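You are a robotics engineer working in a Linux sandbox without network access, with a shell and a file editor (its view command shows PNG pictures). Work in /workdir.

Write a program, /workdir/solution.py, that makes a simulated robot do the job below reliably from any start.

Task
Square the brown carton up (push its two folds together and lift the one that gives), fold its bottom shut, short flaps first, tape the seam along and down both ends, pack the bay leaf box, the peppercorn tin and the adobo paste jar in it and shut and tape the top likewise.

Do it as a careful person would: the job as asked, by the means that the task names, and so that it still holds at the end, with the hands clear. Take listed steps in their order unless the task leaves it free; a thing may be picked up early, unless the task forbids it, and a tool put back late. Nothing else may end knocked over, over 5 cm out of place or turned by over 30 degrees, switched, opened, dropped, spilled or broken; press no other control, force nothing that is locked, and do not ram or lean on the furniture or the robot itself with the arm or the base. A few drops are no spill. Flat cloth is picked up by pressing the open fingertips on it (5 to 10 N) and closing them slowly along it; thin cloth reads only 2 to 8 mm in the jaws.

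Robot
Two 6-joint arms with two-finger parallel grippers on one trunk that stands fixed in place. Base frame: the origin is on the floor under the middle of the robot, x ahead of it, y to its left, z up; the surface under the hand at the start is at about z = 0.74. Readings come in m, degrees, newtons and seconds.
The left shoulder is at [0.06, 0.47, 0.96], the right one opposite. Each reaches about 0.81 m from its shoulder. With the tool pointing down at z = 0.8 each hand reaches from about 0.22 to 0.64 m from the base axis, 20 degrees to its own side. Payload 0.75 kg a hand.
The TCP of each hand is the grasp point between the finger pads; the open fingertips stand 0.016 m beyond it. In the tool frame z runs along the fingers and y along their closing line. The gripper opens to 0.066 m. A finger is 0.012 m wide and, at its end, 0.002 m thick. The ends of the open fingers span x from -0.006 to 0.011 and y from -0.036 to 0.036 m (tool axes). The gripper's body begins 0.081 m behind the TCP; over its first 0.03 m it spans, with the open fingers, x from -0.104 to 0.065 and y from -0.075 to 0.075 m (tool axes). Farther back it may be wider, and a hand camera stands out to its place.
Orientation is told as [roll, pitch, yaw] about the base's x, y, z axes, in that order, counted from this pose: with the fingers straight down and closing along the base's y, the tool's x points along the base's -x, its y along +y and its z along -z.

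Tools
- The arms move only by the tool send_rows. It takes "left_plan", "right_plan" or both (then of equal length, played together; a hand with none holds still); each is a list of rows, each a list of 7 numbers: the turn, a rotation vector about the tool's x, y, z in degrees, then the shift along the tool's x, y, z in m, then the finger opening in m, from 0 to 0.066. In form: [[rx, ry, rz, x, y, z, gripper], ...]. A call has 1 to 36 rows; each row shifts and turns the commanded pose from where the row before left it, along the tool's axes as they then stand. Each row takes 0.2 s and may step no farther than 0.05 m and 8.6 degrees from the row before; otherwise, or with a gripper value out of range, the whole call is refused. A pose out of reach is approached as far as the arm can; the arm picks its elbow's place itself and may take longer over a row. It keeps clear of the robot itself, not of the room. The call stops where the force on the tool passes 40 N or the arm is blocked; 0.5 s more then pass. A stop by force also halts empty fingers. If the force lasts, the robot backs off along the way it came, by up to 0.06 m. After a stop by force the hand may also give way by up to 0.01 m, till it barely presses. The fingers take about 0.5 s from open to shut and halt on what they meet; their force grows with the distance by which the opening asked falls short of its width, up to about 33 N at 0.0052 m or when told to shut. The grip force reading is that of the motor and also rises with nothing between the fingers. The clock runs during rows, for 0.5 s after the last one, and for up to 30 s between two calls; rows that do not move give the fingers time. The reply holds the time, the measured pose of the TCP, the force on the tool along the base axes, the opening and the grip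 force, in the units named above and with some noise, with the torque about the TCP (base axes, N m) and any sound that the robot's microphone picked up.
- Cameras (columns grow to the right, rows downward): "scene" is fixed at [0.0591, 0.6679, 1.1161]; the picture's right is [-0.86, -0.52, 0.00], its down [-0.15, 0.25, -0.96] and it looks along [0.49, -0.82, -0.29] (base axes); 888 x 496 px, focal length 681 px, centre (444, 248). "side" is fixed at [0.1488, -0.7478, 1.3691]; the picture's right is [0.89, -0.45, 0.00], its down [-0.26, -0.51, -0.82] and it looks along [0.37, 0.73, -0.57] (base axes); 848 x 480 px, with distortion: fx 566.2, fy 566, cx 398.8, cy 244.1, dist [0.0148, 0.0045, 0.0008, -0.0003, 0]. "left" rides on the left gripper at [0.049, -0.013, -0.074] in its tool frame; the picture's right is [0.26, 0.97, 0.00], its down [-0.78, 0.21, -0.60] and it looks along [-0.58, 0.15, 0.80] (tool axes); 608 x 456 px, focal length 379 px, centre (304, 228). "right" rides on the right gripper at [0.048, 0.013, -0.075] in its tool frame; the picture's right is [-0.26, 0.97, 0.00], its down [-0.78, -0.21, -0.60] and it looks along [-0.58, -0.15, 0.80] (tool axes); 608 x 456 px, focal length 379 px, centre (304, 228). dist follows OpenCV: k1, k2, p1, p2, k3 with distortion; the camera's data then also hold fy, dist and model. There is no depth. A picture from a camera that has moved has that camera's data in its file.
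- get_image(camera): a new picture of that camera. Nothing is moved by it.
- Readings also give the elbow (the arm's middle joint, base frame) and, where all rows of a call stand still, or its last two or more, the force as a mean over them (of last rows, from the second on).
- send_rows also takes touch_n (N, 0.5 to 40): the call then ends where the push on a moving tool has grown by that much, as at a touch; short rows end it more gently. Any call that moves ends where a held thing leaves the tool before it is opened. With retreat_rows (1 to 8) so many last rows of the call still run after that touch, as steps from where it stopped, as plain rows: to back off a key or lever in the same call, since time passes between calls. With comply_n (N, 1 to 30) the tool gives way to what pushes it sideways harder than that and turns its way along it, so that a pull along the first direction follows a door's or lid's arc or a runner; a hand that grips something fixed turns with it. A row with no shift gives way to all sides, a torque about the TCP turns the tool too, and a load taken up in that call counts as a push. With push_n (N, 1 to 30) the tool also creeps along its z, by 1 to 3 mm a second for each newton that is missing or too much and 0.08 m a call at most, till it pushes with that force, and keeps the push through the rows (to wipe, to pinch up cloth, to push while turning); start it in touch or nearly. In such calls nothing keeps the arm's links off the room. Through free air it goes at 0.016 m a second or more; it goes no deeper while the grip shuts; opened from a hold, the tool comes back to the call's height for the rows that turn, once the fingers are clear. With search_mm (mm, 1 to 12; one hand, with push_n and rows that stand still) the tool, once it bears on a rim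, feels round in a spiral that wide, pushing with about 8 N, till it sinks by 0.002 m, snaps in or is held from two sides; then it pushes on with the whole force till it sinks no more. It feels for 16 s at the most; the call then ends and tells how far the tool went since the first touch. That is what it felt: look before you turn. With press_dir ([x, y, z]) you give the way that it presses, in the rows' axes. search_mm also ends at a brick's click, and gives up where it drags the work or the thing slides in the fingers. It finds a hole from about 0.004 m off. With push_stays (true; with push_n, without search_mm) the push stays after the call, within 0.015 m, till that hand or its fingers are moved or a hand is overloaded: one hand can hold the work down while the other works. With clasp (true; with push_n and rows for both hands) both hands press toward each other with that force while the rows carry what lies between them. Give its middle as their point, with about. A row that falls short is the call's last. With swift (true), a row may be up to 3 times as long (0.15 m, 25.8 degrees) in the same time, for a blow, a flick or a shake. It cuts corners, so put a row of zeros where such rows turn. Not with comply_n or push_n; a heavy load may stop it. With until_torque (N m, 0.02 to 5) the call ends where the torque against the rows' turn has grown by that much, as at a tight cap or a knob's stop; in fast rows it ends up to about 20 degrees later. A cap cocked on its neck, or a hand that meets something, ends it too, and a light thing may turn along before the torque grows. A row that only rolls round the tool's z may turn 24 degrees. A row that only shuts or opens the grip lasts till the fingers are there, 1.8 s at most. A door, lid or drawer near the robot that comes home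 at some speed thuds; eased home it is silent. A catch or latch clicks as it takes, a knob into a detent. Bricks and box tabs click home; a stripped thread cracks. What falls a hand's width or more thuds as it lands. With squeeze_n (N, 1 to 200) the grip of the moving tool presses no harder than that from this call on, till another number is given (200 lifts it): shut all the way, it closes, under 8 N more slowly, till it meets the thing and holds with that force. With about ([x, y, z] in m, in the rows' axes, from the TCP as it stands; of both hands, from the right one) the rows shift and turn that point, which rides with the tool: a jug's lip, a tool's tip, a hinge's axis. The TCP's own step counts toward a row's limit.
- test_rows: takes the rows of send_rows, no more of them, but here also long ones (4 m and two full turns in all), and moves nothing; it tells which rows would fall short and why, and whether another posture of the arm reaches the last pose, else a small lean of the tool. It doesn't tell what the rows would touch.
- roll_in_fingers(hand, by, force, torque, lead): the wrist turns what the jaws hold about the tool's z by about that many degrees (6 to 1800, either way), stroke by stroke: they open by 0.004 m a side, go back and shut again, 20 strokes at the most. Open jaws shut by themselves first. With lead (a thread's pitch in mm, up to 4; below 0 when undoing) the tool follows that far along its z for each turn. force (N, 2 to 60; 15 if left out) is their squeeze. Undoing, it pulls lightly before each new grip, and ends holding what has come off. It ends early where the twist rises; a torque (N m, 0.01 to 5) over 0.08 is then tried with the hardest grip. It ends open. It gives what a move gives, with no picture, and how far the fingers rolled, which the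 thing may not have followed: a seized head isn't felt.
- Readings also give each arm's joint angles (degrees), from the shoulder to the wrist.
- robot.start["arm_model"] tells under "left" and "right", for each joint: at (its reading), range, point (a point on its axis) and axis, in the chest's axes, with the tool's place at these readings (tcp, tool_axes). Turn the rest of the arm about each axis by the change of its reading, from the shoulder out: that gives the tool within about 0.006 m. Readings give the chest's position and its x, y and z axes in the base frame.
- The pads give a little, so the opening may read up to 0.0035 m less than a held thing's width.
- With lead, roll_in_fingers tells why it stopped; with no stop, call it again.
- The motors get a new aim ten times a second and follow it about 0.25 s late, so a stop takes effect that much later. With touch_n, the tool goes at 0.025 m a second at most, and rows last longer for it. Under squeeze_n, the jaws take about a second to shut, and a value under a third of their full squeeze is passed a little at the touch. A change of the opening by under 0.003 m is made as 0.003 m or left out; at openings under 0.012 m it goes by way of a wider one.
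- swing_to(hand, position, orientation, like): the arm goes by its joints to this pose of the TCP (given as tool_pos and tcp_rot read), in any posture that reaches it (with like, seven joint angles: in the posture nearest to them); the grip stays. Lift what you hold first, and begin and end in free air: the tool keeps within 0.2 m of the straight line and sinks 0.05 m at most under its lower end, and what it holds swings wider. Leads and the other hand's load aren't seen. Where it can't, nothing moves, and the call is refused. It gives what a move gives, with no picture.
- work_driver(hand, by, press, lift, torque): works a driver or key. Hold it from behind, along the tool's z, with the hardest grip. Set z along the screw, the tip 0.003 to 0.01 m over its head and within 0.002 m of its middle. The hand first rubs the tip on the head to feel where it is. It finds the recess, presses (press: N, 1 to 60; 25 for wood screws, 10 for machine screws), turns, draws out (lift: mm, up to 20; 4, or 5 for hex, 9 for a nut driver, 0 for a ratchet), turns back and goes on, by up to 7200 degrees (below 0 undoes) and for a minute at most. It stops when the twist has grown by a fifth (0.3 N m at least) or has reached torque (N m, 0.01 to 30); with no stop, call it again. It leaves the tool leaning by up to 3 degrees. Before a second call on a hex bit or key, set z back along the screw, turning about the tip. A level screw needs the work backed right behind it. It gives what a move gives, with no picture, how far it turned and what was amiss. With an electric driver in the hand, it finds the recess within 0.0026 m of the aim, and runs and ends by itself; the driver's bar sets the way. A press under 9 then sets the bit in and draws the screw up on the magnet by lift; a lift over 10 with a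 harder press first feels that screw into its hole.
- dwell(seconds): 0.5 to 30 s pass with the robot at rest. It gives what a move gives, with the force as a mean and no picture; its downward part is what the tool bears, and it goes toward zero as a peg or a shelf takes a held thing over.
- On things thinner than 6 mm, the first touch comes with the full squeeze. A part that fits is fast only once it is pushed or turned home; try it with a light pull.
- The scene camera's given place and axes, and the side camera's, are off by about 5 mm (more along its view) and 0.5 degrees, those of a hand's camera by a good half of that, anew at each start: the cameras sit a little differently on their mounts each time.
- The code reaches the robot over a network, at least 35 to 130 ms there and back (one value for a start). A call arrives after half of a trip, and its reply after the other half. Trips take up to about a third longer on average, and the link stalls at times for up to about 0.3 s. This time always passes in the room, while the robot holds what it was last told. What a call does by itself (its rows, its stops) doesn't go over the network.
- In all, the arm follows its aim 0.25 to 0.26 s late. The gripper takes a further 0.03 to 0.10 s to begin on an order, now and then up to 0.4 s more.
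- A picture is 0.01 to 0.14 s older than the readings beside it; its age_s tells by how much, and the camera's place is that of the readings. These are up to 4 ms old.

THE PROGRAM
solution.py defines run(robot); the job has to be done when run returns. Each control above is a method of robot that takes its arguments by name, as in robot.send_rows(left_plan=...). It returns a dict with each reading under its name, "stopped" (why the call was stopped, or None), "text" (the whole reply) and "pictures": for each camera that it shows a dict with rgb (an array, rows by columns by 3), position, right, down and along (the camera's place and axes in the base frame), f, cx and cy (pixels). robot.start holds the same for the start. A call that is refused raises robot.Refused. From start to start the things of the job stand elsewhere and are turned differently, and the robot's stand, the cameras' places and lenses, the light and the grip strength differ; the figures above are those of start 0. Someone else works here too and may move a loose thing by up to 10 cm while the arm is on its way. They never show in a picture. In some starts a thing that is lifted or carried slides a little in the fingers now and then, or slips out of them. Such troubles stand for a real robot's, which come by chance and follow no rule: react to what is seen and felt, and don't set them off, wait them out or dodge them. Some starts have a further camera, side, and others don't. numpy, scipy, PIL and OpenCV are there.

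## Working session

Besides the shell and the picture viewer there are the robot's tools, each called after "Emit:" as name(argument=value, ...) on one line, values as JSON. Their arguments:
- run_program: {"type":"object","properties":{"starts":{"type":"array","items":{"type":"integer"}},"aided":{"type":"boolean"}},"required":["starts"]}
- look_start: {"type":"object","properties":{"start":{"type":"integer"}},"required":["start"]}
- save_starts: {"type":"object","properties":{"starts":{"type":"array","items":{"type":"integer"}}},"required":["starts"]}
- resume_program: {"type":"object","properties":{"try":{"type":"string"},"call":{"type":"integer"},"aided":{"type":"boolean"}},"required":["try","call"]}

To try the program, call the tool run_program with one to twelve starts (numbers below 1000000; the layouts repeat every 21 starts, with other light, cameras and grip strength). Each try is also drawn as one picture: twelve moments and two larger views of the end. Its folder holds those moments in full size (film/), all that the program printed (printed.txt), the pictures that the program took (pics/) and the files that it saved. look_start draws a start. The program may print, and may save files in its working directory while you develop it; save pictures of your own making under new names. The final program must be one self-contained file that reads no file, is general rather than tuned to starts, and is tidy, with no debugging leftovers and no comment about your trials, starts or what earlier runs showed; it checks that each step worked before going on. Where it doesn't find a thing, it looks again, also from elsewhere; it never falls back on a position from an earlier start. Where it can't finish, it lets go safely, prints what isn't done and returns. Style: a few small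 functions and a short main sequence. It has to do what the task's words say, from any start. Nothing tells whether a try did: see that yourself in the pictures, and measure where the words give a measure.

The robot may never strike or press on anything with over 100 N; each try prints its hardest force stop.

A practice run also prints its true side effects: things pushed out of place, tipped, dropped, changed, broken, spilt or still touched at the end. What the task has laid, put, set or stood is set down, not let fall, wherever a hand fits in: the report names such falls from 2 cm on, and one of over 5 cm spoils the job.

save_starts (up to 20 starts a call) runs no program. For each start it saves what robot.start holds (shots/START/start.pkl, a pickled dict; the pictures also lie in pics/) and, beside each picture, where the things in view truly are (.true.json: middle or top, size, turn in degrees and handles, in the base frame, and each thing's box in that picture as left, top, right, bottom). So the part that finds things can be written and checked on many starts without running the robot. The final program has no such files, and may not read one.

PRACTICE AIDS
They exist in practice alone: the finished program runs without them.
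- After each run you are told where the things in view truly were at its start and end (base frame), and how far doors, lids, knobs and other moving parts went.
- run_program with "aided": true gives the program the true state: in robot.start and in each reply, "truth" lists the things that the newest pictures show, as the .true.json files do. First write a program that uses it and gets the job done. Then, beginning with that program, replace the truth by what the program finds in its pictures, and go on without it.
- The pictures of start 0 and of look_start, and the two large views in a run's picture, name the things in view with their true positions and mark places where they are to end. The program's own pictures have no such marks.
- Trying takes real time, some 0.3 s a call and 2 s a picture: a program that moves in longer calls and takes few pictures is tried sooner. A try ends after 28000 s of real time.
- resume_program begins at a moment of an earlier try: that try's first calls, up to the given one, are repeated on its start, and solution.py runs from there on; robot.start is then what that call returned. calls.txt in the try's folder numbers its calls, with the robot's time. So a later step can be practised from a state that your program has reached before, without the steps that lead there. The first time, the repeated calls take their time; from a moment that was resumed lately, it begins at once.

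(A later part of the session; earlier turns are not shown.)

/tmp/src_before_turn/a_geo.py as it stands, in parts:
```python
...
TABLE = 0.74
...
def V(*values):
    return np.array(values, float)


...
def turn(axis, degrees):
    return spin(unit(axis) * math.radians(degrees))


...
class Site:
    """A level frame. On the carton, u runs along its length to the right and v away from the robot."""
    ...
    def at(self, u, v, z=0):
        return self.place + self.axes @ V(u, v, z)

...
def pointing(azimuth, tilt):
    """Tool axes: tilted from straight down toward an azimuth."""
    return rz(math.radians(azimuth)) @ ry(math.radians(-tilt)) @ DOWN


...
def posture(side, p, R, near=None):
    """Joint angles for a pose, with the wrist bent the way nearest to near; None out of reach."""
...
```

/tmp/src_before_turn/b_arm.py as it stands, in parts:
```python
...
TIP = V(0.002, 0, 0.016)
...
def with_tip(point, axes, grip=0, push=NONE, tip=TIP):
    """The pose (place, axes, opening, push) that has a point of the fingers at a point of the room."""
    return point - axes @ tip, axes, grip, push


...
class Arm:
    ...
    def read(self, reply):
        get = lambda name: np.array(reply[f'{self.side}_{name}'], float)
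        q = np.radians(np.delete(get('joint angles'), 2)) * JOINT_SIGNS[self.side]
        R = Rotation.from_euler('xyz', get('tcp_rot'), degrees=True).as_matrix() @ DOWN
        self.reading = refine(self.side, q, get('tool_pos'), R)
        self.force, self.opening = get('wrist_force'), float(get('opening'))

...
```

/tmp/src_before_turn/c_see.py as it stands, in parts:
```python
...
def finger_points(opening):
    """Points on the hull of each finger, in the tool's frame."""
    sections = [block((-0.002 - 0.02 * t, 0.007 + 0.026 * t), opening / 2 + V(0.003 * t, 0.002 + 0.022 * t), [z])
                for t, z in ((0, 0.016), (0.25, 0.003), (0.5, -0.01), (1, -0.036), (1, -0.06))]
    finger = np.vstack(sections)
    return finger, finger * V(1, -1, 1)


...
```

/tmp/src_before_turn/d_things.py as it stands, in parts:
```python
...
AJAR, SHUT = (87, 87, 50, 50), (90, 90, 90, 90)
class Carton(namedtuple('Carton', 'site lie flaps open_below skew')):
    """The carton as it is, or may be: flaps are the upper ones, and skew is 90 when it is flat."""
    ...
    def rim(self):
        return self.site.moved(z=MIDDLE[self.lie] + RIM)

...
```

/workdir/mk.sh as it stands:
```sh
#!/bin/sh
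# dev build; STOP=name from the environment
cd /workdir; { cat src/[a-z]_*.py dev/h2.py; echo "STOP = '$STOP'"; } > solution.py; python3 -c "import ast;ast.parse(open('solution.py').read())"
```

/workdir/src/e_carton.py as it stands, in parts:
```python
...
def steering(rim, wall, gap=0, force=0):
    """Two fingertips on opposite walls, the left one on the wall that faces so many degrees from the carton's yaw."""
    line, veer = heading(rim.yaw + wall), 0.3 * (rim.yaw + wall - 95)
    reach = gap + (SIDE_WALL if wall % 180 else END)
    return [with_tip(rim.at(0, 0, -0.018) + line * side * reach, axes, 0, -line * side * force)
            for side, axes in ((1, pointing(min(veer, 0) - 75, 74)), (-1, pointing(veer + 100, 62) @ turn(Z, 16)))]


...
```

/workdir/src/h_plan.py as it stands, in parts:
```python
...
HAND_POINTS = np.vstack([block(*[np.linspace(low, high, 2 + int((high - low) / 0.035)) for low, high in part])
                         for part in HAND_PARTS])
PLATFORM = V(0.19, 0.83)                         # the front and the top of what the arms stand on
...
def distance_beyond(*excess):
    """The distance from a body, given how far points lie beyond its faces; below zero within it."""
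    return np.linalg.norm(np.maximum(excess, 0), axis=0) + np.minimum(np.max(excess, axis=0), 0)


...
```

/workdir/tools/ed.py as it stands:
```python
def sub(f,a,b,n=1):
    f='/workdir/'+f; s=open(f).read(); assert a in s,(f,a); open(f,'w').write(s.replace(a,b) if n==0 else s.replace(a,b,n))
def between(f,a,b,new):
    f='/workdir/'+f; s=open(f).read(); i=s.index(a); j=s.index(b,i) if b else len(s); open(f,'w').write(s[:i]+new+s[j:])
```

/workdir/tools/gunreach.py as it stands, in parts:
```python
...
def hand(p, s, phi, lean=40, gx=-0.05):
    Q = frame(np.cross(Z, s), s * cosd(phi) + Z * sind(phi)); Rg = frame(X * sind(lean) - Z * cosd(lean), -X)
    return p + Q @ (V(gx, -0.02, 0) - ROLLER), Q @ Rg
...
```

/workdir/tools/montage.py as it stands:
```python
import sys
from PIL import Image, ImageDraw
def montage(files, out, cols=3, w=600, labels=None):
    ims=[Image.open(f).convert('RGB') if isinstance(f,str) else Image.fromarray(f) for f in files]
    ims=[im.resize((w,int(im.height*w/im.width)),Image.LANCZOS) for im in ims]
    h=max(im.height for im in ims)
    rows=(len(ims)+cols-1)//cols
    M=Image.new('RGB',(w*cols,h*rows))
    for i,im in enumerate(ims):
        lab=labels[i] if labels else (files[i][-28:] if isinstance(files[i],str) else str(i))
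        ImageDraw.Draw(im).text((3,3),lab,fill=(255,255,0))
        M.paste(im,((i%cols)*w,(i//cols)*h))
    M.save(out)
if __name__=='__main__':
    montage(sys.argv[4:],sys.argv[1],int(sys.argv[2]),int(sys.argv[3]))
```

```bash
cd /workdir && cat > /tmp/st.py <<'EOF'
exec(open('/workdir/tools/lib.py').read())
for lie in ('inverted','upright'):
  for place in ((0.37,-0.18),(0.39,-0.18),(0.41,-0.21)):
    out=[]
    for d in (130,140):
        c=Carton(Site(V(*place,TABLE),d-270),lie,SHUT,False,0)
        row=[]
        for roll in (0,8,14,-8,-14):
            p,R,g,_=steering(c.rim,270,0.015)[0]
            p,R,g,_=with_tip(p+R@TIP,R@turn(Z,roll))
            q=posture('left',p,R); hand=p+np.vstack([HAND_POINTS,*finger_points(0)])@R.T
            row.append('%d:p%3.0f z%3.0f'%(roll,1000*distance_beyond(*(hand[:, ::2] - PLATFORM).T).min(),1000*(hand[:,2].min()-TABLE)))
        out.append(f'{d}: '+' / '.join(row))
    print(lie[:3],place,' | '.join(out))
EOF
python3 /tmp/st.py | tail -3
```

```text
upr (0.37, -0.18) 130: 0:p 18 z 48 / 8:p 20 z 44 / 14:p 22 z 42 / -8:p 21 z 44 / -14:p 26 z 42 | 140: 0:p  7 z 48 / 8:p  9 z 44 / 14:p 12 z 42 / -8:p 13 z 44 / -14:p 19 z 42
upr (0.39, -0.18) 130: 0:p 37 z 48 / 8:p 40 z 44 / 14:p 41 z 42 / -8:p 38 z 44 / -14:p 41 z 42 | 140: 0:p 26 z 48 / 8:p 29 z 44 / 14:p 30 z 42 / -8:p 28 z 44 / -14:p 33 z 42
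upr (0.41, -0.21) 130: 0:p 57 z 48 / 8:p 60 z 44 / 14:p 61 z 42 / -8:p 57 z 44 / -14:p 59 z 42 | 140: 0:p 46 z 48 / 8:p 49 z 44 / 14:p 49 z 42 / -8:p 46 z 44 / -14:p 49 z 42
```

```bash
cd /workdir && python3 - <<'EOF'
exec(open('tools/ed.py').read())
between('src/e_carton.py', "    return [with_tip(rim.at(0, 0, -0.018)", "def steered_wall", '''    left = pointing(min(veer, 0) - 75, 74) @ turn(Z, -max(veer, 0))      # rolled away from the robot's platform
    right = pointing(veer + 100, 62) @ turn(Z, 16)
    return [with_tip(rim.at(0, 0, -0.018) + line * side * reach, axes, 0, -line * side * force)
            for side, axes in ((1, left), (-1, right))]


''')
EOF
./mk.sh; python3 tools/dry2.py "(9,15)" s > /tmp/d0.txt 2>&1 & python3 tools/dry2.py "(16,17)" s > /tmp/d1.txt 2>&1; wait; cat /tmp/d0.txt /tmp/d1.txt | grep -E "^t_spin|^#|FAILED|unreach" | awk '/^#/{printf "%s", substr($0,1,5); if ($0 ~ /spin/) {n=split($0,a,"; "); for(i=1;i<=n;i++) if (a[i] ~ /spin/) printf "  %s", a[i]}; print ""; next} {print}' | cut -c1-150
```

```text
t_spin     site [ 0.406 -0.21 ] -98 cost 0.3 {} present 2.4
t_spin     site [ 0.406 -0.21 ] -98 cost 0.3 {} present 0.3
t_spin     site [ 0.406 -0.21 ] -98 cost 0.3 {} 
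t_spin     site [ 0.387 -0.214] -130 cost 1.1 {} 
t_spin     site [ 0.387 -0.214] -220 cost 1.6 {} 
# 9 t  # 9 t 1141 calls 522 b_spin:steer:210 l j5 11
t_spin     site [ 0.41 -0.18] -98 cost 0.0 {} present 0.1
t_spin     site [ 0.41 -0.18] -98 cost 0.0 {} 
t_spin     site [ 0.406 -0.191] -130 cost 0.1 {} 
t_spin     site [ 0.406 -0.191] -220 cost 0.1 {} 
# 15 
t_spin     site [ 0.402 -0.181] -98 cost 0.0 {} present 3.3
t_spin     site [ 0.402 -0.181] -98 cost 0.0 {} present 0.0
t_spin     site [ 0.402 -0.181] -98 cost 0.0 {} 
t_spin     site [ 0.372 -0.18 ] -130 cost 1.4 {} 
t_spin     site [ 0.376 -0.18 ] -223 cost 4.2 {2: 1.1, 4: 1.5} 
# 16 
t_spin     site [ 0.41 -0.18] -98 cost 0.0 {} present 0.1
t_spin     site [ 0.41 -0.18] -98 cost 0.0 {} 
t_spin     site [ 0.41 -0.18] -130 cost 0.0 {} 
t_spin     site [ 0.41 -0.18] -220 cost 0.0 {} 
# 17 
```

Emit:
run_program(starts=[477,478,479,480,481,482,483,484,485,486,487,492], aided=true)

```text
start 477: the program ran to its end; ended at 1428 s after 782 calls; force stops 0; side effects: none; picture: runs/088_start477/film.png
truly, at the start (base frame, m): brown carton middle [0.464, -0.248, 0.742], turned -87.0 degrees; bay leaf box middle [0.511, 0.006, 0.762], turned -178.0 degrees; brown carton inside top [0.42, -0.25, 0.818], turned -87.0 degrees; peppercorn tin middle [0.515, 0.086, 0.764], turned 178.0 degrees; adobo paste jar middle [0.518, 0.166, 0.764], turned 178.0 degrees; pink tray middle [0.515, 0.086, 0.747], turned 178.0 degrees; brown carton left bottom flap middle [0.378, -0.217, 0.748], turned to 0.0 degrees (shut 90.0, open 0.0); brown carton front bottom flap middle [0.376, -0.252, 0.742], turned to 0.0 degrees (shut 90.0, open 0.0); brown carton left wall middle [0.463, -0.213, 0.748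], turned to 2.0 degrees (shut 90.0, open 0.0); brown carton back bottom flap middle [0.384, -0.402, 0.751], turned to 0.0 degrees (shut 90.0, open 0.0); brown carton back wall middle [0.472, -0.397, 0.751], turned to 178.0 degrees (shut 90.0, open 0.0); brown carton left top flap middle [0.547, -0.208, 0.748], turned to 0.0 degrees (shut 90.0, open 0.0); brown carton right bottom flap middle [0.389, -0.437, 0.744], turned to -0.0 degrees (shut 90.0, open 0.0); brown carton front top flap middle [0.553, -0.243, 0.742], turned to 0.0 degrees (shut 90.0, open 0.0); brown carton right wall middle [0.474, -0.433, 0.744], turned to 2.0 degrees (shut 90.0, open 0.0); brown carton back top flap middle [0.561, -0.393, 0.751], turned to 0.0 degrees (shut 90.0, open 0.0)
truly, at the end (base frame, m): brown carton middle [0.485, -0.194, 0.792], turned -101.0 degrees; bay leaf box middle [0.373, -0.22, 0.765], turned 169.0 degrees; brown carton inside top [0.41, -0.179, 0.748], turned -101.0 degrees; peppercorn tin middle [0.371, -0.127, 0.768], turned -48.0 degrees; adobo paste jar middle [0.457, -0.144, 0.768], turned 124.0 degrees; red tape gun middle [0.552, -0.641, 0.769], turned 4.0 degrees; brown carton left top flap middle [0.424, -0.107, 0.839], turned to 90.0 degrees (shut 90.0, open 0.0); brown carton back top flap middle [0.371, -0.173, 0.843], turned to 90.3 degrees (shut 90.0, open 0.0); brown carton front top flap middle [0.448, -0.187, 0.843], turned to 90.3 degrees (shut 90.0, open 0.0); brown carton left wall middle [0.43, -0.07, 0.792], turned to 89.5 degrees (shut 90.0, open 0.0); brown carton back wall middle [0.334, -0.166, 0.792], turned to 90.5 degrees (shut 90.0, open 0.0); brown carton right top flap middle [0.395, -0.252, 0.839], turned to 90.0 degrees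 (shut 90.0, open 0.0); brown carton left bottom flap middle [0.424, -0.107, 0.745], turned to 89.7 degrees (shut 90.0, open 0.0); brown carton back bottom flap middle [0.371, -0.173, 0.742], turned to 90.0 degrees (shut 90.0, open 0.0); pink tray middle [0.481, 0.075, 0.747], turned 166.0 degrees; brown carton right wall middle [0.388, -0.29, 0.792], turned to 89.5 degrees (shut 90.0, open 0.0)
truly, parts that move: brown carton left bottom flap turns from 90 (shut) to 0 (open) degrees: 0 at the start, 0 to 121.9 on the way, 89.7 at the end; brown carton front bottom flap turns from 90 (shut) to 0 (open) degrees: 0 at the start, 0 to 90.3 on the way, 90 at the end; brown carton left wall turns from 90 (shut) to 0 (open) degrees: 2 at the start, 2 to 135 on the way, 89.5 at the end; brown carton back bottom flap turns from 90 (shut) to 0 (open) degrees: 0 at the start, 0 to 90.3 on the way, 90 at the end; brown carton back wall turns from 90 (shut) to 0 (open) degrees: 178 at the start, 45 to 178 on the way, 90.5 at the end; brown carton left top flap turns from 90 (shut) to 0 (open) degrees: 0 at the start, 0 to 115.3 on the way, 90 at the end; brown carton right bottom flap turns from 90 (shut) to 0 (open) degrees: -0 at the start, -0 to 118 on the way, 89.7 at the end; brown carton front top flap turns from 90 (shut) to 0 (open) degrees: 0 at the start, -2.2 to 90.3 on the way, 90.3 at the end
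The carton is packed, and taped below and above.

start 478: the program ran to its end; ended at 1350 s after 764 calls; force stops 0; side effects: none; picture: runs/088_start478/film.png
truly, at the start (base frame, m): brown carton middle [0.332, -0.168, 0.742], turned -100.0 degrees; bay leaf box middle [0.492, 0.084, 0.762], turned -115.0 degrees; brown carton inside top [0.288, -0.16, 0.818], turned -100.0 degrees; peppercorn tin middle [0.422, 0.122, 0.764], turned -119.0 degrees; adobo paste jar middle [0.352, 0.161, 0.764], turned -119.0 degrees; pink tray middle [0.422, 0.122, 0.747], turned -119.0 degrees; brown carton left wall middle [0.338, -0.133, 0.748], turned to 2.0 degrees (shut 90.0, open 0.0); brown carton back wall middle [0.305, -0.315, 0.751], turned to 178.0 degrees (shut 90.0, open 0.0); brown carton left bottom flap middle [0.254, -0.118, 0.748], turned to 0.0 degrees (shut 90.0, open 0.0); brown carton back top flap middle [0.393, -0.331, 0.751], turned to 0.0 degrees (shut 90.0, open 0.0); brown carton front top flap middle [0.419, -0.183, 0.742], turned to 0.0 degrees (shut 90.0, open 0.0); brown carton left top flap middle [0.421, -0.148, 0.748], turned to 0.0 degrees (shut 90.0, open 0.0); brown carton right wall middle [0.299, -0.35, 0.744], turned to 2.0 degrees (shut 90.0, open 0.0); brown carton back bottom flap middle [0.218, -0.3, 0.751], turned to 0.0 degrees (shut 90.0, open 0.0); brown carton front bottom flap middle [0.244, -0.152, 0.742], turned to 0.0 degrees (shut 90.0, open 0.0); brown carton right top flap middle [0.383, -0.365, 0.744], turned to -0.0 degrees (shut 90.0, open 0.0)
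truly, at the end (base frame, m): brown carton middle [0.458, -0.195, 0.792], turned -99.0 degrees; bay leaf box middle [0.346, -0.228, 0.765], turned 171.0 degrees; brown carton inside top [0.382, -0.182, 0.748], turned -99.0 degrees; peppercorn tin middle [0.342, -0.132, 0.768], turned 54.0 degrees; adobo paste jar middle [0.429, -0.144, 0.768], turned -123.0 degrees; red tape gun middle [0.338, -0.594, 0.769], turned 9.0 degrees; brown carton left top flap middle [0.395, -0.11, 0.839], turned to 90.0 degrees (shut 90.0, open 0.0); brown carton back top flap middle [0.344, -0.177, 0.843], turned to 90.3 degrees (shut 90.0, open 0.0); brown carton front top flap middle [0.421, -0.188, 0.843], turned to 90.3 degrees (shut 90.0, open 0.0); brown carton left wall middle [0.401, -0.072, 0.792], turned to 89.4 degrees (shut 90.0, open 0.0); brown carton back wall middle [0.306, -0.171, 0.792], turned to 90.6 degrees (shut 90.0, open 0.0); brown carton right top flap middle [0.37, -0.255, 0.839], turned to 90.0 degrees (shut 90.0, open 0.0); brown carton right wall middle [0.364, -0.293, 0.792], turned to 89.4 degrees (shut 90.0, open 0.0); brown carton left bottom flap middle [0.395, -0.11, 0.745], turned to 89.7 degrees (shut 90.0, open 0.0); brown carton back bottom flap middle [0.344, -0.177, 0.742], turned to 90.0 degrees (shut 90.0, open 0.0); pink tray middle [0.422, 0.122, 0.747], turned -119.0 degrees
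truly, parts that move: brown carton left wall turns from 90 (shut) to 0 (open) degrees: 2 at the start, 2 to 135 on the way, 89.4 at the end; brown carton back wall turns from 90 (shut) to 0 (open) degrees: 178 at the start, 45 to 178 on the way, 90.6 at the end; brown carton left bottom flap turns from 90 (shut) to 0 (open) degrees: 0 at the start, 0 to 117.6 on the way, 89.7 at the end; brown carton back top flap turns from 90 (shut) to 0 (open) degrees: 0 at the start, -1.1 to 90.3 on the way, 90.3 at the end; brown carton front top flap turns from 90 (shut) to 0 (open) degrees: 0 at the start, -2.4 to 90.3 on the way, 90.3 at the end; brown carton left top flap turns from 90 (shut) to 0 (open) degrees: 0 at the start, 0 to 113.8 on the way, 90 at the end; brown carton right wall turns from 90 (shut) to 0 (open) degrees: 2 at the start, 2 to 135 on the way, 89.4 at the end; brown carton back bottom flap turns from 90 (shut) to 0 (open) degrees: 0 at the start, 0 to 90.3 on the way, 90 at the end
The carton is packed, and taped below and above.

start 479: the program ran to its end; ended at 1352 s after 766 calls; force stops 0; side effects: none; picture: runs/088_start479/film.png
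truly, at the start (base frame, m): brown carton middle [0.327, -0.218, 0.742], turned -91.0 degrees; bay leaf box middle [0.367, 0.028, 0.762], turned -171.0 degrees; brown carton inside top [0.283, -0.217, 0.818], turned -91.0 degrees; peppercorn tin middle [0.36, 0.108, 0.764], turned -175.0 degrees; adobo paste jar middle [0.353, 0.187, 0.764], turned -175.0 degrees; brown carton front top flap middle [0.416, -0.22, 0.742], turned to 0.0 degrees (shut 90.0, open 0.0); brown carton left top flap middle [0.413, -0.185, 0.748], turned to 0.0 degrees (shut 90.0, open 0.0); brown carton back top flap middle [0.413, -0.37, 0.751], turned to 0.0 degrees (shut 90.0, open 0.0); brown carton left wall middle [0.328, -0.183, 0.748], turned to 2.0 degrees (shut 90.0, open 0.0); brown carton back wall middle [0.324, -0.368, 0.751], turned to 178.0 degrees (shut 90.0, open 0.0); pink tray middle [0.36, 0.108, 0.747], turned -175.0 degrees; brown carton right top flap middle [0.408, -0.405, 0.744], turned to -0.0 degrees (shut 90.0, open 0.0); brown carton right wall middle [0.323, -0.403, 0.744], turned to 2.0 degrees (shut 90.0, open 0.0); brown carton front bottom flap middle [0.238, -0.216, 0.742], turned to 0.0 degrees (shut 90.0, open 0.0); brown carton left bottom flap middle [0.243, -0.181, 0.748], turned to 0.0 degrees (shut 90.0, open 0.0); brown carton back bottom flap middle [0.235, -0.366, 0.751], turned to 0.0 degrees (shut 90.0, open 0.0)
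truly, at the end (base frame, m): brown carton middle [0.491, -0.191, 0.792], turned -100.0 degrees; bay leaf box middle [0.388, -0.22, 0.765], turned -9.0 degrees; brown carton inside top [0.415, -0.178, 0.748], turned -100.0 degrees; peppercorn tin middle [0.376, -0.124, 0.768], turned -79.0 degrees; adobo paste jar middle [0.459, -0.142, 0.768], turned 144.0 degrees; red tape gun middle [0.347, -0.593, 0.769], turned 14.0 degrees; brown carton left top flap middle [0.428, -0.106, 0.839], turned to 90.0 degrees (shut 90.0, open 0.0); brown carton back top flap middle [0.377, -0.172, 0.843], turned to 90.3 degrees (shut 90.0, open 0.0); brown carton front top flap middle [0.453, -0.184, 0.843], turned to 90.3 degrees (shut 90.0, open 0.0); brown carton left wall middle [0.434, -0.068, 0.792], turned to 89.5 degrees (shut 90.0, open 0.0); brown carton back wall middle [0.339, -0.166, 0.792], turned to 90.5 degrees (shut 90.0, open 0.0); brown carton right top flap middle [0.402, -0.251, 0.839], turned to 90.0 degrees (shut 90.0, open 0.0); brown carton right wall middle [0.396, -0.288, 0.792], turned to 89.5 degrees (shut 90.0, open 0.0); brown carton left bottom flap middle [0.428, -0.106, 0.745], turned to 89.7 degrees (shut 90.0, open 0.0); pink tray middle [0.36, 0.108, 0.747], turned -175.0 degrees; brown carton back bottom flap middle [0.377, -0.172, 0.742], turned to 90.0 degrees (shut 90.0, open 0.0)
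truly, parts that move: brown carton front top flap turns from 90 (shut) to 0 (open) degrees: 0 at the start, -2.3 to 90.3 on the way, 90.3 at the end; brown carton left top flap turns from 90 (shut) to 0 (open) degrees: 0 at the start, 0 to 116.1 on the way, 90 at the end; brown carton back top flap turns from 90 (shut) to 0 (open) degrees: 0 at the start, -0.6 to 90.3 on the way, 90.3 at the end; brown carton left wall turns from 90 (shut) to 0 (open) degrees: 2 at the start, 2 to 135 on the way, 89.5 at the end; brown carton back wall turns from 90 (shut) to 0 (open) degrees: 178 at the start, 45 to 178 on the way, 90.5 at the end; brown carton right top flap turns from 90 (shut) to 0 (open) degrees: -0 at the start, -0 to 114.2 on the way, 90 at the end; brown carton right wall turns from 90 (shut) to 0 (open) degrees: 2 at the start, 2 to 135 on the way, 89.5 at the end; brown carton front bottom flap turns from 90 (shut) to 0 (open) degrees: 0 at the start, 0 to 90.5 on the way, 90 at the end
The carton is packed, and taped below and above.

start 480: the program ran to its end; ended at 1445 s after 809 calls; force stops 0; side effects: none; picture: runs/088_start480/film.png
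truly, at the start (base frame, m): brown carton middle [0.445, -0.097, 0.742], turned -80.0 degrees; bay leaf box middle [0.356, 0.173, 0.762], turned 80.0 degrees; brown carton inside top [0.401, -0.105, 0.818], turned -80.0 degrees; peppercorn tin middle [0.433, 0.153, 0.764], turned 76.0 degrees; adobo paste jar middle [0.511, 0.134, 0.764], turned 76.0 degrees; pink tray middle [0.433, 0.153, 0.747], turned 76.0 degrees; brown carton left bottom flap middle [0.355, -0.078, 0.748], turned to 0.0 degrees (shut 90.0, open 0.0); brown carton left wall middle [0.438, -0.063, 0.748], turned to 2.0 degrees (shut 90.0, open 0.0); brown carton front bottom flap middle [0.357, -0.113, 0.742], turned to 0.0 degrees (shut 90.0, open 0.0); brown carton left top flap middle [0.522, -0.047, 0.748], turned to 0.0 degrees (shut 90.0, open 0.0); brown carton back bottom flap middle [0.384, -0.26, 0.751], turned to 0.0 degrees (shut 90.0, open 0.0); brown carton right bottom flap middle [0.394, -0.294, 0.744], turned to -0.0 degrees (shut 90.0, open 0.0); brown carton front top flap middle [0.532, -0.081, 0.742], turned to 0.0 degrees (shut 90.0, open 0.0); brown carton back wall middle [0.472, -0.245, 0.751], turned to 178.0 degrees (shut 90.0, open 0.0); brown carton right wall middle [0.478, -0.279, 0.744], turned to 2.0 degrees (shut 90.0, open 0.0)
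truly, at the end (base frame, m): brown carton middle [0.484, -0.193, 0.792], turned -99.0 degrees; bay leaf box middle [0.373, -0.225, 0.765], turned -8.0 degrees; brown carton inside top [0.409, -0.181, 0.748], turned -99.0 degrees; peppercorn tin middle [0.366, -0.144, 0.767], turned -120.0 degrees; adobo paste jar middle [0.459, -0.144, 0.768], turned 53.0 degrees; red tape gun middle [0.464, -0.514, 0.769], turned -12.0 degrees; brown carton left top flap middle [0.421, -0.109, 0.839], turned to 90.0 degrees (shut 90.0, open 0.0); brown carton back top flap middle [0.37, -0.176, 0.843], turned to 90.3 degrees (shut 90.0, open 0.0); brown carton right top flap middle [0.396, -0.254, 0.839], turned to 90.0 degrees (shut 90.0, open 0.0); brown carton right wall middle [0.39, -0.292, 0.792], turned to 89.5 degrees (shut 90.0, open 0.0); brown carton front top flap middle [0.447, -0.187, 0.843], turned to 90.3 degrees (shut 90.0, open 0.0); brown carton left wall middle [0.426, -0.071, 0.792], turned to 89.5 degrees (shut 90.0, open 0.0); brown carton back wall middle [0.333, -0.17, 0.792], turned to 90.5 degrees (shut 90.0, open 0.0); brown carton right bottom flap middle [0.396, -0.254, 0.745], turned to 89.7 degrees (shut 90.0, open 0.0); brown carton left bottom flap middle [0.421, -0.109, 0.745], turned to 89.7 degrees (shut 90.0, open 0.0); brown carton back bottom flap middle [0.37, -0.176, 0.742], turned to 90.0 degrees (shut 90.0, open 0.0)
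truly, parts that move: brown carton left bottom flap turns from 90 (shut) to 0 (open) degrees: 0 at the start, 0 to 122.4 on the way, 89.7 at the end; brown carton left wall turns from 90 (shut) to 0 (open) degrees: 2 at the start, 2 to 135 on the way, 89.5 at the end; brown carton front bottom flap turns from 90 (shut) to 0 (open) degrees: 0 at the start, 0 to 90.5 on the way, 90 at the end; brown carton left top flap turns from 90 (shut) to 0 (open) degrees: 0 at the start, 0 to 118.1 on the way, 90 at the end; brown carton back bottom flap turns from 90 (shut) to 0 (open) degrees: 0 at the start, 0 to 90.3 on the way, 90 at the end; brown carton right bottom flap turns from 90 (shut) to 0 (open) degrees: -0 at the start, -0 to 117.5 on the way, 89.7 at the end; brown carton front top flap turns from 90 (shut) to 0 (open) degrees: 0 at the start, -2.6 to 90.3 on the way, 90.3 at the end; brown carton back wall turns from 90 (shut) to 0 (open) degrees: 178 at the start, 45 to 178 on the way, 90.5 at the end
The carton is packed, and taped below and above.

start 481: the program ran to its end; ended at 1367 s after 737 calls; force stops 0; side effects: none; picture: runs/088_start481/film.png
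truly, at the start (base frame, m): brown carton middle [0.44, -0.232, 0.742], turned -81.0 degrees; bay leaf box middle [0.67, 0.122, 0.762], turned -72.0 degrees; brown carton inside top [0.396, -0.239, 0.818], turned -81.0 degrees; peppercorn tin middle [0.593, 0.102, 0.764], turned -76.0 degrees; adobo paste jar middle [0.515, 0.083, 0.764], turned -76.0 degrees; brown carton back wall middle [0.464, -0.38, 0.751], turned to 178.0 degrees (shut 90.0, open 0.0); brown carton back bottom flap middle [0.377, -0.394, 0.751], turned to 0.0 degrees (shut 90.0, open 0.0); brown carton back top flap middle [0.552, -0.365, 0.751], turned to 0.0 degrees (shut 90.0, open 0.0); brown carton right bottom flap middle [0.386, -0.428, 0.744], turned to -0.0 degrees (shut 90.0, open 0.0); brown carton front bottom flap middle [0.352, -0.246, 0.742], turned to 0.0 degrees (shut 90.0, open 0.0); brown carton left wall middle [0.434, -0.197, 0.748], turned to 2.0 degrees (shut 90.0, open 0.0); brown carton front top flap middle [0.527, -0.217, 0.742], turned to 0.0 degrees (shut 90.0, open 0.0); brown carton left bottom flap middle [0.35, -0.211, 0.748], turned to 0.0 degrees (shut 90.0, open 0.0); brown carton left top flap middle [0.518, -0.183, 0.748], turned to 0.0 degrees (shut 90.0, open 0.0); red tape gun middle [0.502, -0.632, 0.769], turned 7.0 degrees; leaflet middle [0.799, -0.301, 0.873], turned -87.0 degrees
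truly, at the end (base frame, m): brown carton middle [0.49, -0.186, 0.792], turned -100.0 degrees; bay leaf box middle [0.377, -0.217, 0.765], turned -10.0 degrees; brown carton inside top [0.414, -0.172, 0.748], turned -100.0 degrees; peppercorn tin middle [0.374, -0.124, 0.768], turned 30.0 degrees; adobo paste jar middle [0.466, -0.137, 0.768], turned -113.0 degrees; red tape gun middle [0.506, -0.631, 0.769], turned 7.0 degrees; brown carton left top flap middle [0.427, -0.1, 0.839], turned to 90.0 degrees (shut 90.0, open 0.0); brown carton back top flap middle [0.376, -0.166, 0.843], turned to 90.3 degrees (shut 90.0, open 0.0); brown carton front top flap middle [0.452, -0.179, 0.843], turned to 90.3 degrees (shut 90.0, open 0.0); brown carton left wall middle [0.434, -0.062, 0.792], turned to 89.6 degrees (shut 90.0, open 0.0); brown carton back wall middle [0.339, -0.16, 0.792], turned to 90.4 degrees (shut 90.0, open 0.0); brown carton right top flap middle [0.401, -0.245, 0.839], turned to 90.0 degrees (shut 90.0, open 0.0); brown carton left bottom flap middle [0.427, -0.1, 0.745], turned to 89.7 degrees (shut 90.0, open 0.0); brown carton back bottom flap middle [0.376, -0.166, 0.742], turned to 90.0 degrees (shut 90.0, open 0.0); brown carton right wall middle [0.395, -0.283, 0.792], turned to 89.6 degrees (shut 90.0, open 0.0); brown carton front bottom flap middle [0.452, -0.179, 0.742], turned to 90.0 degrees (shut 90.0, open 0.0)
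truly, parts that move: brown carton back wall turns from 90 (shut) to 0 (open) degrees: 178 at the start, 45 to 178 on the way, 90.4 at the end; brown carton back bottom flap turns from 90 (shut) to 0 (open) degrees: 0 at the start, 0 to 90.3 on the way, 90 at the end; brown carton back top flap turns from 90 (shut) to 0 (open) degrees: 0 at the start, -0.6 to 90.3 on the way, 90.3 at the end; brown carton right bottom flap turns from 90 (shut) to 0 (open) degrees: -0 at the start, -0 to 112.6 on the way, 89.7 at the end; brown carton front bottom flap turns from 90 (shut) to 0 (open) degrees: 0 at the start, 0 to 90.3 on the way, 90 at the end; brown carton left wall turns from 90 (shut) to 0 (open) degrees: 2 at the start, 2 to 135 on the way, 89.6 at the end; brown carton front top flap turns from 90 (shut) to 0 (open) degrees: 0 at the start, -2.2 to 90.3 on the way, 90.3 at the end; brown carton left bottom flap turns from 90 (shut) to 0 (open) degrees: 0 at the start, 0 to 119.3 on the way, 89.7 at the end
The carton is packed, and taped below and above.

start 482: the program ran to its end; ended at 1370 s after 747 calls; force stops 0; side effects: none; picture: runs/088_start482/film.png
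truly, at the start (base frame, m): brown carton middle [0.453, -0.116, 0.742], turned -71.0 degrees; bay leaf box middle [0.645, 0.181, 0.762], turned -82.0 degrees; brown carton inside top [0.411, -0.131, 0.818], turned -71.0 degrees; peppercorn tin middle [0.566, 0.176, 0.764], turned -86.0 degrees; adobo paste jar middle [0.486, 0.17, 0.764], turned -86.0 degrees; brown carton left bottom flap middle [0.361, -0.111, 0.748], turned to 0.0 degrees (shut 90.0, open 0.0); brown carton front bottom flap middle [0.369, -0.145, 0.742], turned to 0.0 degrees (shut 90.0, open 0.0); brown carton left wall middle [0.442, -0.083, 0.748], turned to 2.0 degrees (shut 90.0, open 0.0); brown carton back bottom flap middle [0.417, -0.287, 0.751], turned to 0.0 degrees (shut 90.0, open 0.0); brown carton left top flap middle [0.522, -0.056, 0.748], turned to 0.0 degrees (shut 90.0, open 0.0); brown carton back wall middle [0.501, -0.258, 0.751], turned to 178.0 degrees (shut 90.0, open 0.0); brown carton front top flap middle [0.537, -0.088, 0.742], turned to 0.0 degrees (shut 90.0, open 0.0); brown carton right bottom flap middle [0.432, -0.319, 0.744], turned to -0.0 degrees (shut 90.0, open 0.0); brown carton right wall middle [0.513, -0.292, 0.744], turned to 2.0 degrees (shut 90.0, open 0.0); brown carton back top flap middle [0.585, -0.23, 0.751], turned to 0.0 degrees (shut 90.0, open 0.0); brown carton right top flap middle [0.593, -0.264, 0.744], turned to -0.0 degrees (shut 90.0, open 0.0)
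truly, at the end (base frame, m): brown carton middle [0.477, -0.189, 0.792], turned -99.0 degrees; bay leaf box middle [0.365, -0.218, 0.765], turned -8.0 degrees; brown carton inside top [0.401, -0.177, 0.748], turned -99.0 degrees; peppercorn tin middle [0.359, -0.129, 0.768], turned 48.0 degrees; adobo paste jar middle [0.448, -0.14, 0.768], turned -128.0 degrees; brown carton left top flap middle [0.412, -0.104, 0.839], turned to 90.0 degrees (shut 90.0, open 0.0); red tape gun middle [0.558, -0.591, 0.769], turned -19.0 degrees; brown carton back top flap middle [0.363, -0.171, 0.843], turned to 90.3 degrees (shut 90.0, open 0.0); brown carton front top flap middle [0.439, -0.183, 0.843], turned to 90.3 degrees (shut 90.0, open 0.0); brown carton left wall middle [0.418, -0.067, 0.792], turned to 89.7 degrees (shut 90.0, open 0.0); brown carton back wall middle [0.325, -0.166, 0.792], turned to 90.3 degrees (shut 90.0, open 0.0); brown carton right top flap middle [0.389, -0.25, 0.839], turned to 90.0 degrees (shut 90.0, open 0.0); brown carton left bottom flap middle [0.412, -0.104, 0.745], turned to 89.7 degrees (shut 90.0, open 0.0); brown carton right wall middle [0.384, -0.288, 0.792], turned to 89.7 degrees (shut 90.0, open 0.0); brown carton back bottom flap middle [0.363, -0.171, 0.742], turned to 90.0 degrees (shut 90.0, open 0.0); brown carton front bottom flap middle [0.439, -0.183, 0.742], turned to 90.0 degrees (shut 90.0, open 0.0)
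truly, parts that move: brown carton left bottom flap turns from 90 (shut) to 0 (open) degrees: 0 at the start, 0 to 118.8 on the way, 89.7 at the end; brown carton front bottom flap turns from 90 (shut) to 0 (open) degrees: 0 at the start, 0 to 90.6 on the way, 90 at the end; brown carton left wall turns from 90 (shut) to 0 (open) degrees: 2 at the start, 2 to 135 on the way, 89.7 at the end; brown carton back bottom flap turns from 90 (shut) to 0 (open) degrees: 0 at the start, 0 to 90.3 on the way, 90 at the end; brown carton left top flap turns from 90 (shut) to 0 (open) degrees: 0 at the start, 0 to 115.5 on the way, 90 at the end; brown carton back wall turns from 90 (shut) to 0 (open) degrees: 178 at the start, 45 to 178 on the way, 90.3 at the end; brown carton front top flap turns from 90 (shut) to 0 (open) degrees: 0 at the start, -3.2 to 90.7 on the way, 90.3 at the end; brown carton right bottom flap turns from 90 (shut) to 0 (open) degrees: -0 at the start, -0 to 114.8 on the way, 89.7 at the end
The carton is packed, and taped below and above.

start 483: the program ran to its end; ended at 1357 s after 776 calls; force stops 0; side effects: none; picture: runs/088_start483/film.png
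truly, at the start (base frame, m): brown carton middle [0.483, -0.139, 0.742], turned -95.0 degrees; bay leaf box middle [0.592, 0.153, 0.762], turned -111.0 degrees; brown carton inside top [0.438, -0.135, 0.818], turned -95.0 degrees; peppercorn tin middle [0.519, 0.186, 0.764], turned -115.0 degrees; adobo paste jar middle [0.446, 0.219, 0.764], turned -115.0 degrees; brown carton left bottom flap middle [0.401, -0.097, 0.748], turned to 0.0 degrees (shut 90.0, open 0.0); brown carton front bottom flap middle [0.394, -0.131, 0.742], turned to 0.0 degrees (shut 90.0, open 0.0); brown carton back bottom flap middle [0.382, -0.281, 0.751], turned to 0.0 degrees (shut 90.0, open 0.0); brown carton left wall middle [0.486, -0.104, 0.748], turned to 2.0 degrees (shut 90.0, open 0.0); pink tray middle [0.519, 0.186, 0.747], turned -115.0 degrees; brown carton right bottom flap middle [0.382, -0.316, 0.744], turned to -0.0 degrees (shut 90.0, open 0.0); brown carton back wall middle [0.47, -0.288, 0.751], turned to 178.0 degrees (shut 90.0, open 0.0); brown carton right wall middle [0.467, -0.324, 0.744], turned to 2.0 degrees (shut 90.0, open 0.0); brown carton left top flap middle [0.571, -0.111, 0.748], turned to 0.0 degrees (shut 90.0, open 0.0); brown carton front top flap middle [0.571, -0.147, 0.742], turned to 0.0 degrees (shut 90.0, open 0.0); brown carton back top flap middle [0.559, -0.296, 0.751], turned to 0.0 degrees (shut 90.0, open 0.0)
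truly, at the end (base frame, m): brown carton middle [0.489, -0.191, 0.792], turned -99.0 degrees; bay leaf box middle [0.377, -0.224, 0.765], turned 170.0 degrees; brown carton inside top [0.413, -0.179, 0.748], turned -99.0 degrees; peppercorn tin middle [0.373, -0.13, 0.768], turned 17.0 degrees; adobo paste jar middle [0.46, -0.144, 0.768], turned -158.0 degrees; red tape gun middle [0.517, -0.542, 0.769], turned 26.0 degrees; brown carton left top flap middle [0.424, -0.107, 0.839], turned to 90.0 degrees (shut 90.0, open 0.0); brown carton back top flap middle [0.374, -0.174, 0.843], turned to 90.3 degrees (shut 90.0, open 0.0); brown carton right top flap middle [0.401, -0.252, 0.839], turned to 90.0 degrees (shut 90.0, open 0.0); brown carton front top flap middle [0.451, -0.185, 0.843], turned to 90.3 degrees (shut 90.0, open 0.0); brown carton left wall middle [0.43, -0.069, 0.792], turned to 89.5 degrees (shut 90.0, open 0.0); brown carton right wall middle [0.395, -0.29, 0.792], turned to 89.5 degrees (shut 90.0, open 0.0); brown carton back wall middle [0.336, -0.169, 0.792], turned to 90.5 degrees (shut 90.0, open 0.0); brown carton left bottom flap middle [0.424, -0.107, 0.745], turned to 89.7 degrees (shut 90.0, open 0.0); brown carton right bottom flap middle [0.401, -0.252, 0.745], turned to 89.7 degrees (shut 90.0, open 0.0); brown carton back bottom flap middle [0.374, -0.174, 0.742], turned to 90.0 degrees (shut 90.0, open 0.0)
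truly, parts that move: brown carton left bottom flap turns from 90 (shut) to 0 (open) degrees: 0 at the start, 0 to 124.1 on the way, 89.7 at the end; brown carton front bottom flap turns from 90 (shut) to 0 (open) degrees: 0 at the start, 0 to 90.3 on the way, 90 at the end; brown carton back bottom flap turns from 90 (shut) to 0 (open) degrees: 0 at the start, -0.1 to 90.3 on the way, 90 at the end; brown carton left wall turns from 90 (shut) to 0 (open) degrees: 2 at the start, 2 to 135 on the way, 89.5 at the end; brown carton right bottom flap turns from 90 (shut) to 0 (open) degrees: -0 at the start, -0 to 118.8 on the way, 89.7 at the end; brown carton back wall turns from 90 (shut) to 0 (open) degrees: 178 at the start, 45 to 178 on the way, 90.5 at the end; brown carton right wall turns from 90 (shut) to 0 (open) degrees: 2 at the start, 2 to 135 on the way, 89.5 at the end; brown carton left top flap turns from 90 (shut) to 0 (open) degrees: 0 at the start, 0 to 116.7 on the way, 90 at the end
The carton is packed, and taped below and above.

start 484: the program ran to its end; ended at 1473 s after 812 calls; force stops 0; side effects: none; picture: runs/088_start484/film.png
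truly, at the start (base frame, m): brown carton middle [0.482, -0.207, 0.742], turned -95.0 degrees; bay leaf box middle [0.541, 0.039, 0.762], turned -163.0 degrees; brown carton inside top [0.438, -0.203, 0.818], turned -95.0 degrees; peppercorn tin middle [0.523, 0.117, 0.764], turned -167.0 degrees; adobo paste jar middle [0.506, 0.196, 0.764], turned -167.0 degrees; brown carton left bottom flap middle [0.401, -0.164, 0.748], turned to 0.0 degrees (shut 90.0, open 0.0); brown carton front bottom flap middle [0.394, -0.199, 0.742], turned to 0.0 degrees (shut 90.0, open 0.0); brown carton left wall middle [0.485, -0.172, 0.748], turned to 2.0 degrees (shut 90.0, open 0.0); pink tray middle [0.523, 0.117, 0.747], turned -167.0 degrees; brown carton back bottom flap middle [0.38, -0.348, 0.751], turned to 0.0 degrees (shut 90.0, open 0.0); brown carton left top flap middle [0.57, -0.179, 0.748], turned to 0.0 degrees (shut 90.0, open 0.0); brown carton back wall middle [0.469, -0.356, 0.751], turned to 178.0 degrees (shut 90.0, open 0.0); brown carton front top flap middle [0.571, -0.215, 0.742], turned to 0.0 degrees (shut 90.0, open 0.0); brown carton back top flap middle [0.557, -0.364, 0.751], turned to 0.0 degrees (shut 90.0, open 0.0); leaflet middle [0.738, -0.278, 0.873], turned -105.0 degrees
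truly, at the end (base frame, m): brown carton middle [0.485, -0.197, 0.792], turned -101.0 degrees; bay leaf box middle [0.372, -0.228, 0.765], turned -11.0 degrees; brown carton inside top [0.41, -0.182, 0.748], turned -101.0 degrees; peppercorn tin middle [0.37, -0.138, 0.768], turned -30.0 degrees; adobo paste jar middle [0.458, -0.159, 0.767], turned 149.0 degrees; brown carton left top flap middle [0.425, -0.111, 0.839], turned to 90.0 degrees (shut 90.0, open 0.0); red tape gun middle [0.488, -0.642, 0.769], turned 0.0 degrees; brown carton back top flap middle [0.372, -0.177, 0.843], turned to 90.3 degrees (shut 90.0, open 0.0); brown carton left wall middle [0.432, -0.073, 0.792], turned to 89.2 degrees (shut 90.0, open 0.0); brown carton front top flap middle [0.448, -0.19, 0.843], turned to 90.3 degrees (shut 90.0, open 0.0); brown carton back wall middle [0.334, -0.169, 0.792], turned to 90.8 degrees (shut 90.0, open 0.0); brown carton right top flap middle [0.395, -0.255, 0.839], turned to 90.0 degrees (shut 90.0, open 0.0); brown carton left bottom flap middle [0.425, -0.111, 0.745], turned to 89.7 degrees (shut 90.0, open 0.0); brown carton back bottom flap middle [0.372, -0.177, 0.742], turned to 90.0 degrees (shut 90.0, open 0.0); brown carton right wall middle [0.388, -0.293, 0.792], turned to 89.2 degrees (shut 90.0, open 0.0); brown carton front bottom flap middle [0.448, -0.19, 0.742], turned to 90.0 degrees (shut 90.0, open 0.0)
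truly, parts that move: brown carton left bottom flap turns from 90 (shut) to 0 (open) degrees: 0 at the start, 0 to 117.1 on the way, 89.7 at the end; brown carton front bottom flap turns from 90 (shut) to 0 (open) degrees: 0 at the start, 0 to 90.3 on the way, 90 at the end; brown carton left wall turns from 90 (shut) to 0 (open) degrees: 2 at the start, 2 to 135 on the way, 89.2 at the end; brown carton back bottom flap turns from 90 (shut) to 0 (open) degrees: 0 at the start, 0 to 90.3 on the way, 90 at the end; brown carton left top flap turns from 90 (shut) to 0 (open) degrees: 0 at the start, 0 to 113.8 on the way, 90 at the end; brown carton back wall turns from 90 (shut) to 0 (open) degrees: 178 at the start, 45 to 178 on the way, 90.8 at the end; brown carton front top flap turns from 90 (shut) to 0 (open) degrees: 0 at the start, -1.7 to 90.3 on the way, 90.3 at the end; brown carton back top flap turns from 90 (shut) to 0 (open) degrees: 0 at the start, -0.6 to 90.3 on the way, 90.3 at the end
The carton is packed, and taped below and above.

start 485: the program ran to its end; ended at 1351 s after 754 calls; force stops 0; side effects: none; picture: runs/088_start485/film.png
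truly, at the start (base frame, m): brown carton middle [0.492, -0.137, 0.742], turned -90.0 degrees; bay leaf box middle [0.56, 0.325, 0.762], turned -39.0 degrees; brown carton inside top [0.447, -0.137, 0.818], turned -90.0 degrees; peppercorn tin middle [0.505, 0.267, 0.764], turned -43.0 degrees; adobo paste jar middle [0.45, 0.209, 0.764], turned -43.0 degrees; pink tray middle [0.505, 0.267, 0.747], turned -43.0 degrees; brown carton left bottom flap middle [0.407, -0.102, 0.748], turned to 0.0 degrees (shut 90.0, open 0.0); brown carton front bottom flap middle [0.403, -0.137, 0.742], turned to 0.0 degrees (shut 90.0, open 0.0); brown carton back bottom flap middle [0.403, -0.287, 0.751], turned to 0.0 degrees (shut 90.0, open 0.0); brown carton left wall middle [0.492, -0.102, 0.748], turned to 2.0 degrees (shut 90.0, open 0.0); brown carton back wall middle [0.492, -0.287, 0.751], turned to 178.0 degrees (shut 90.0, open 0.0); brown carton left top flap middle [0.577, -0.102, 0.748], turned to 0.0 degrees (shut 90.0, open 0.0)
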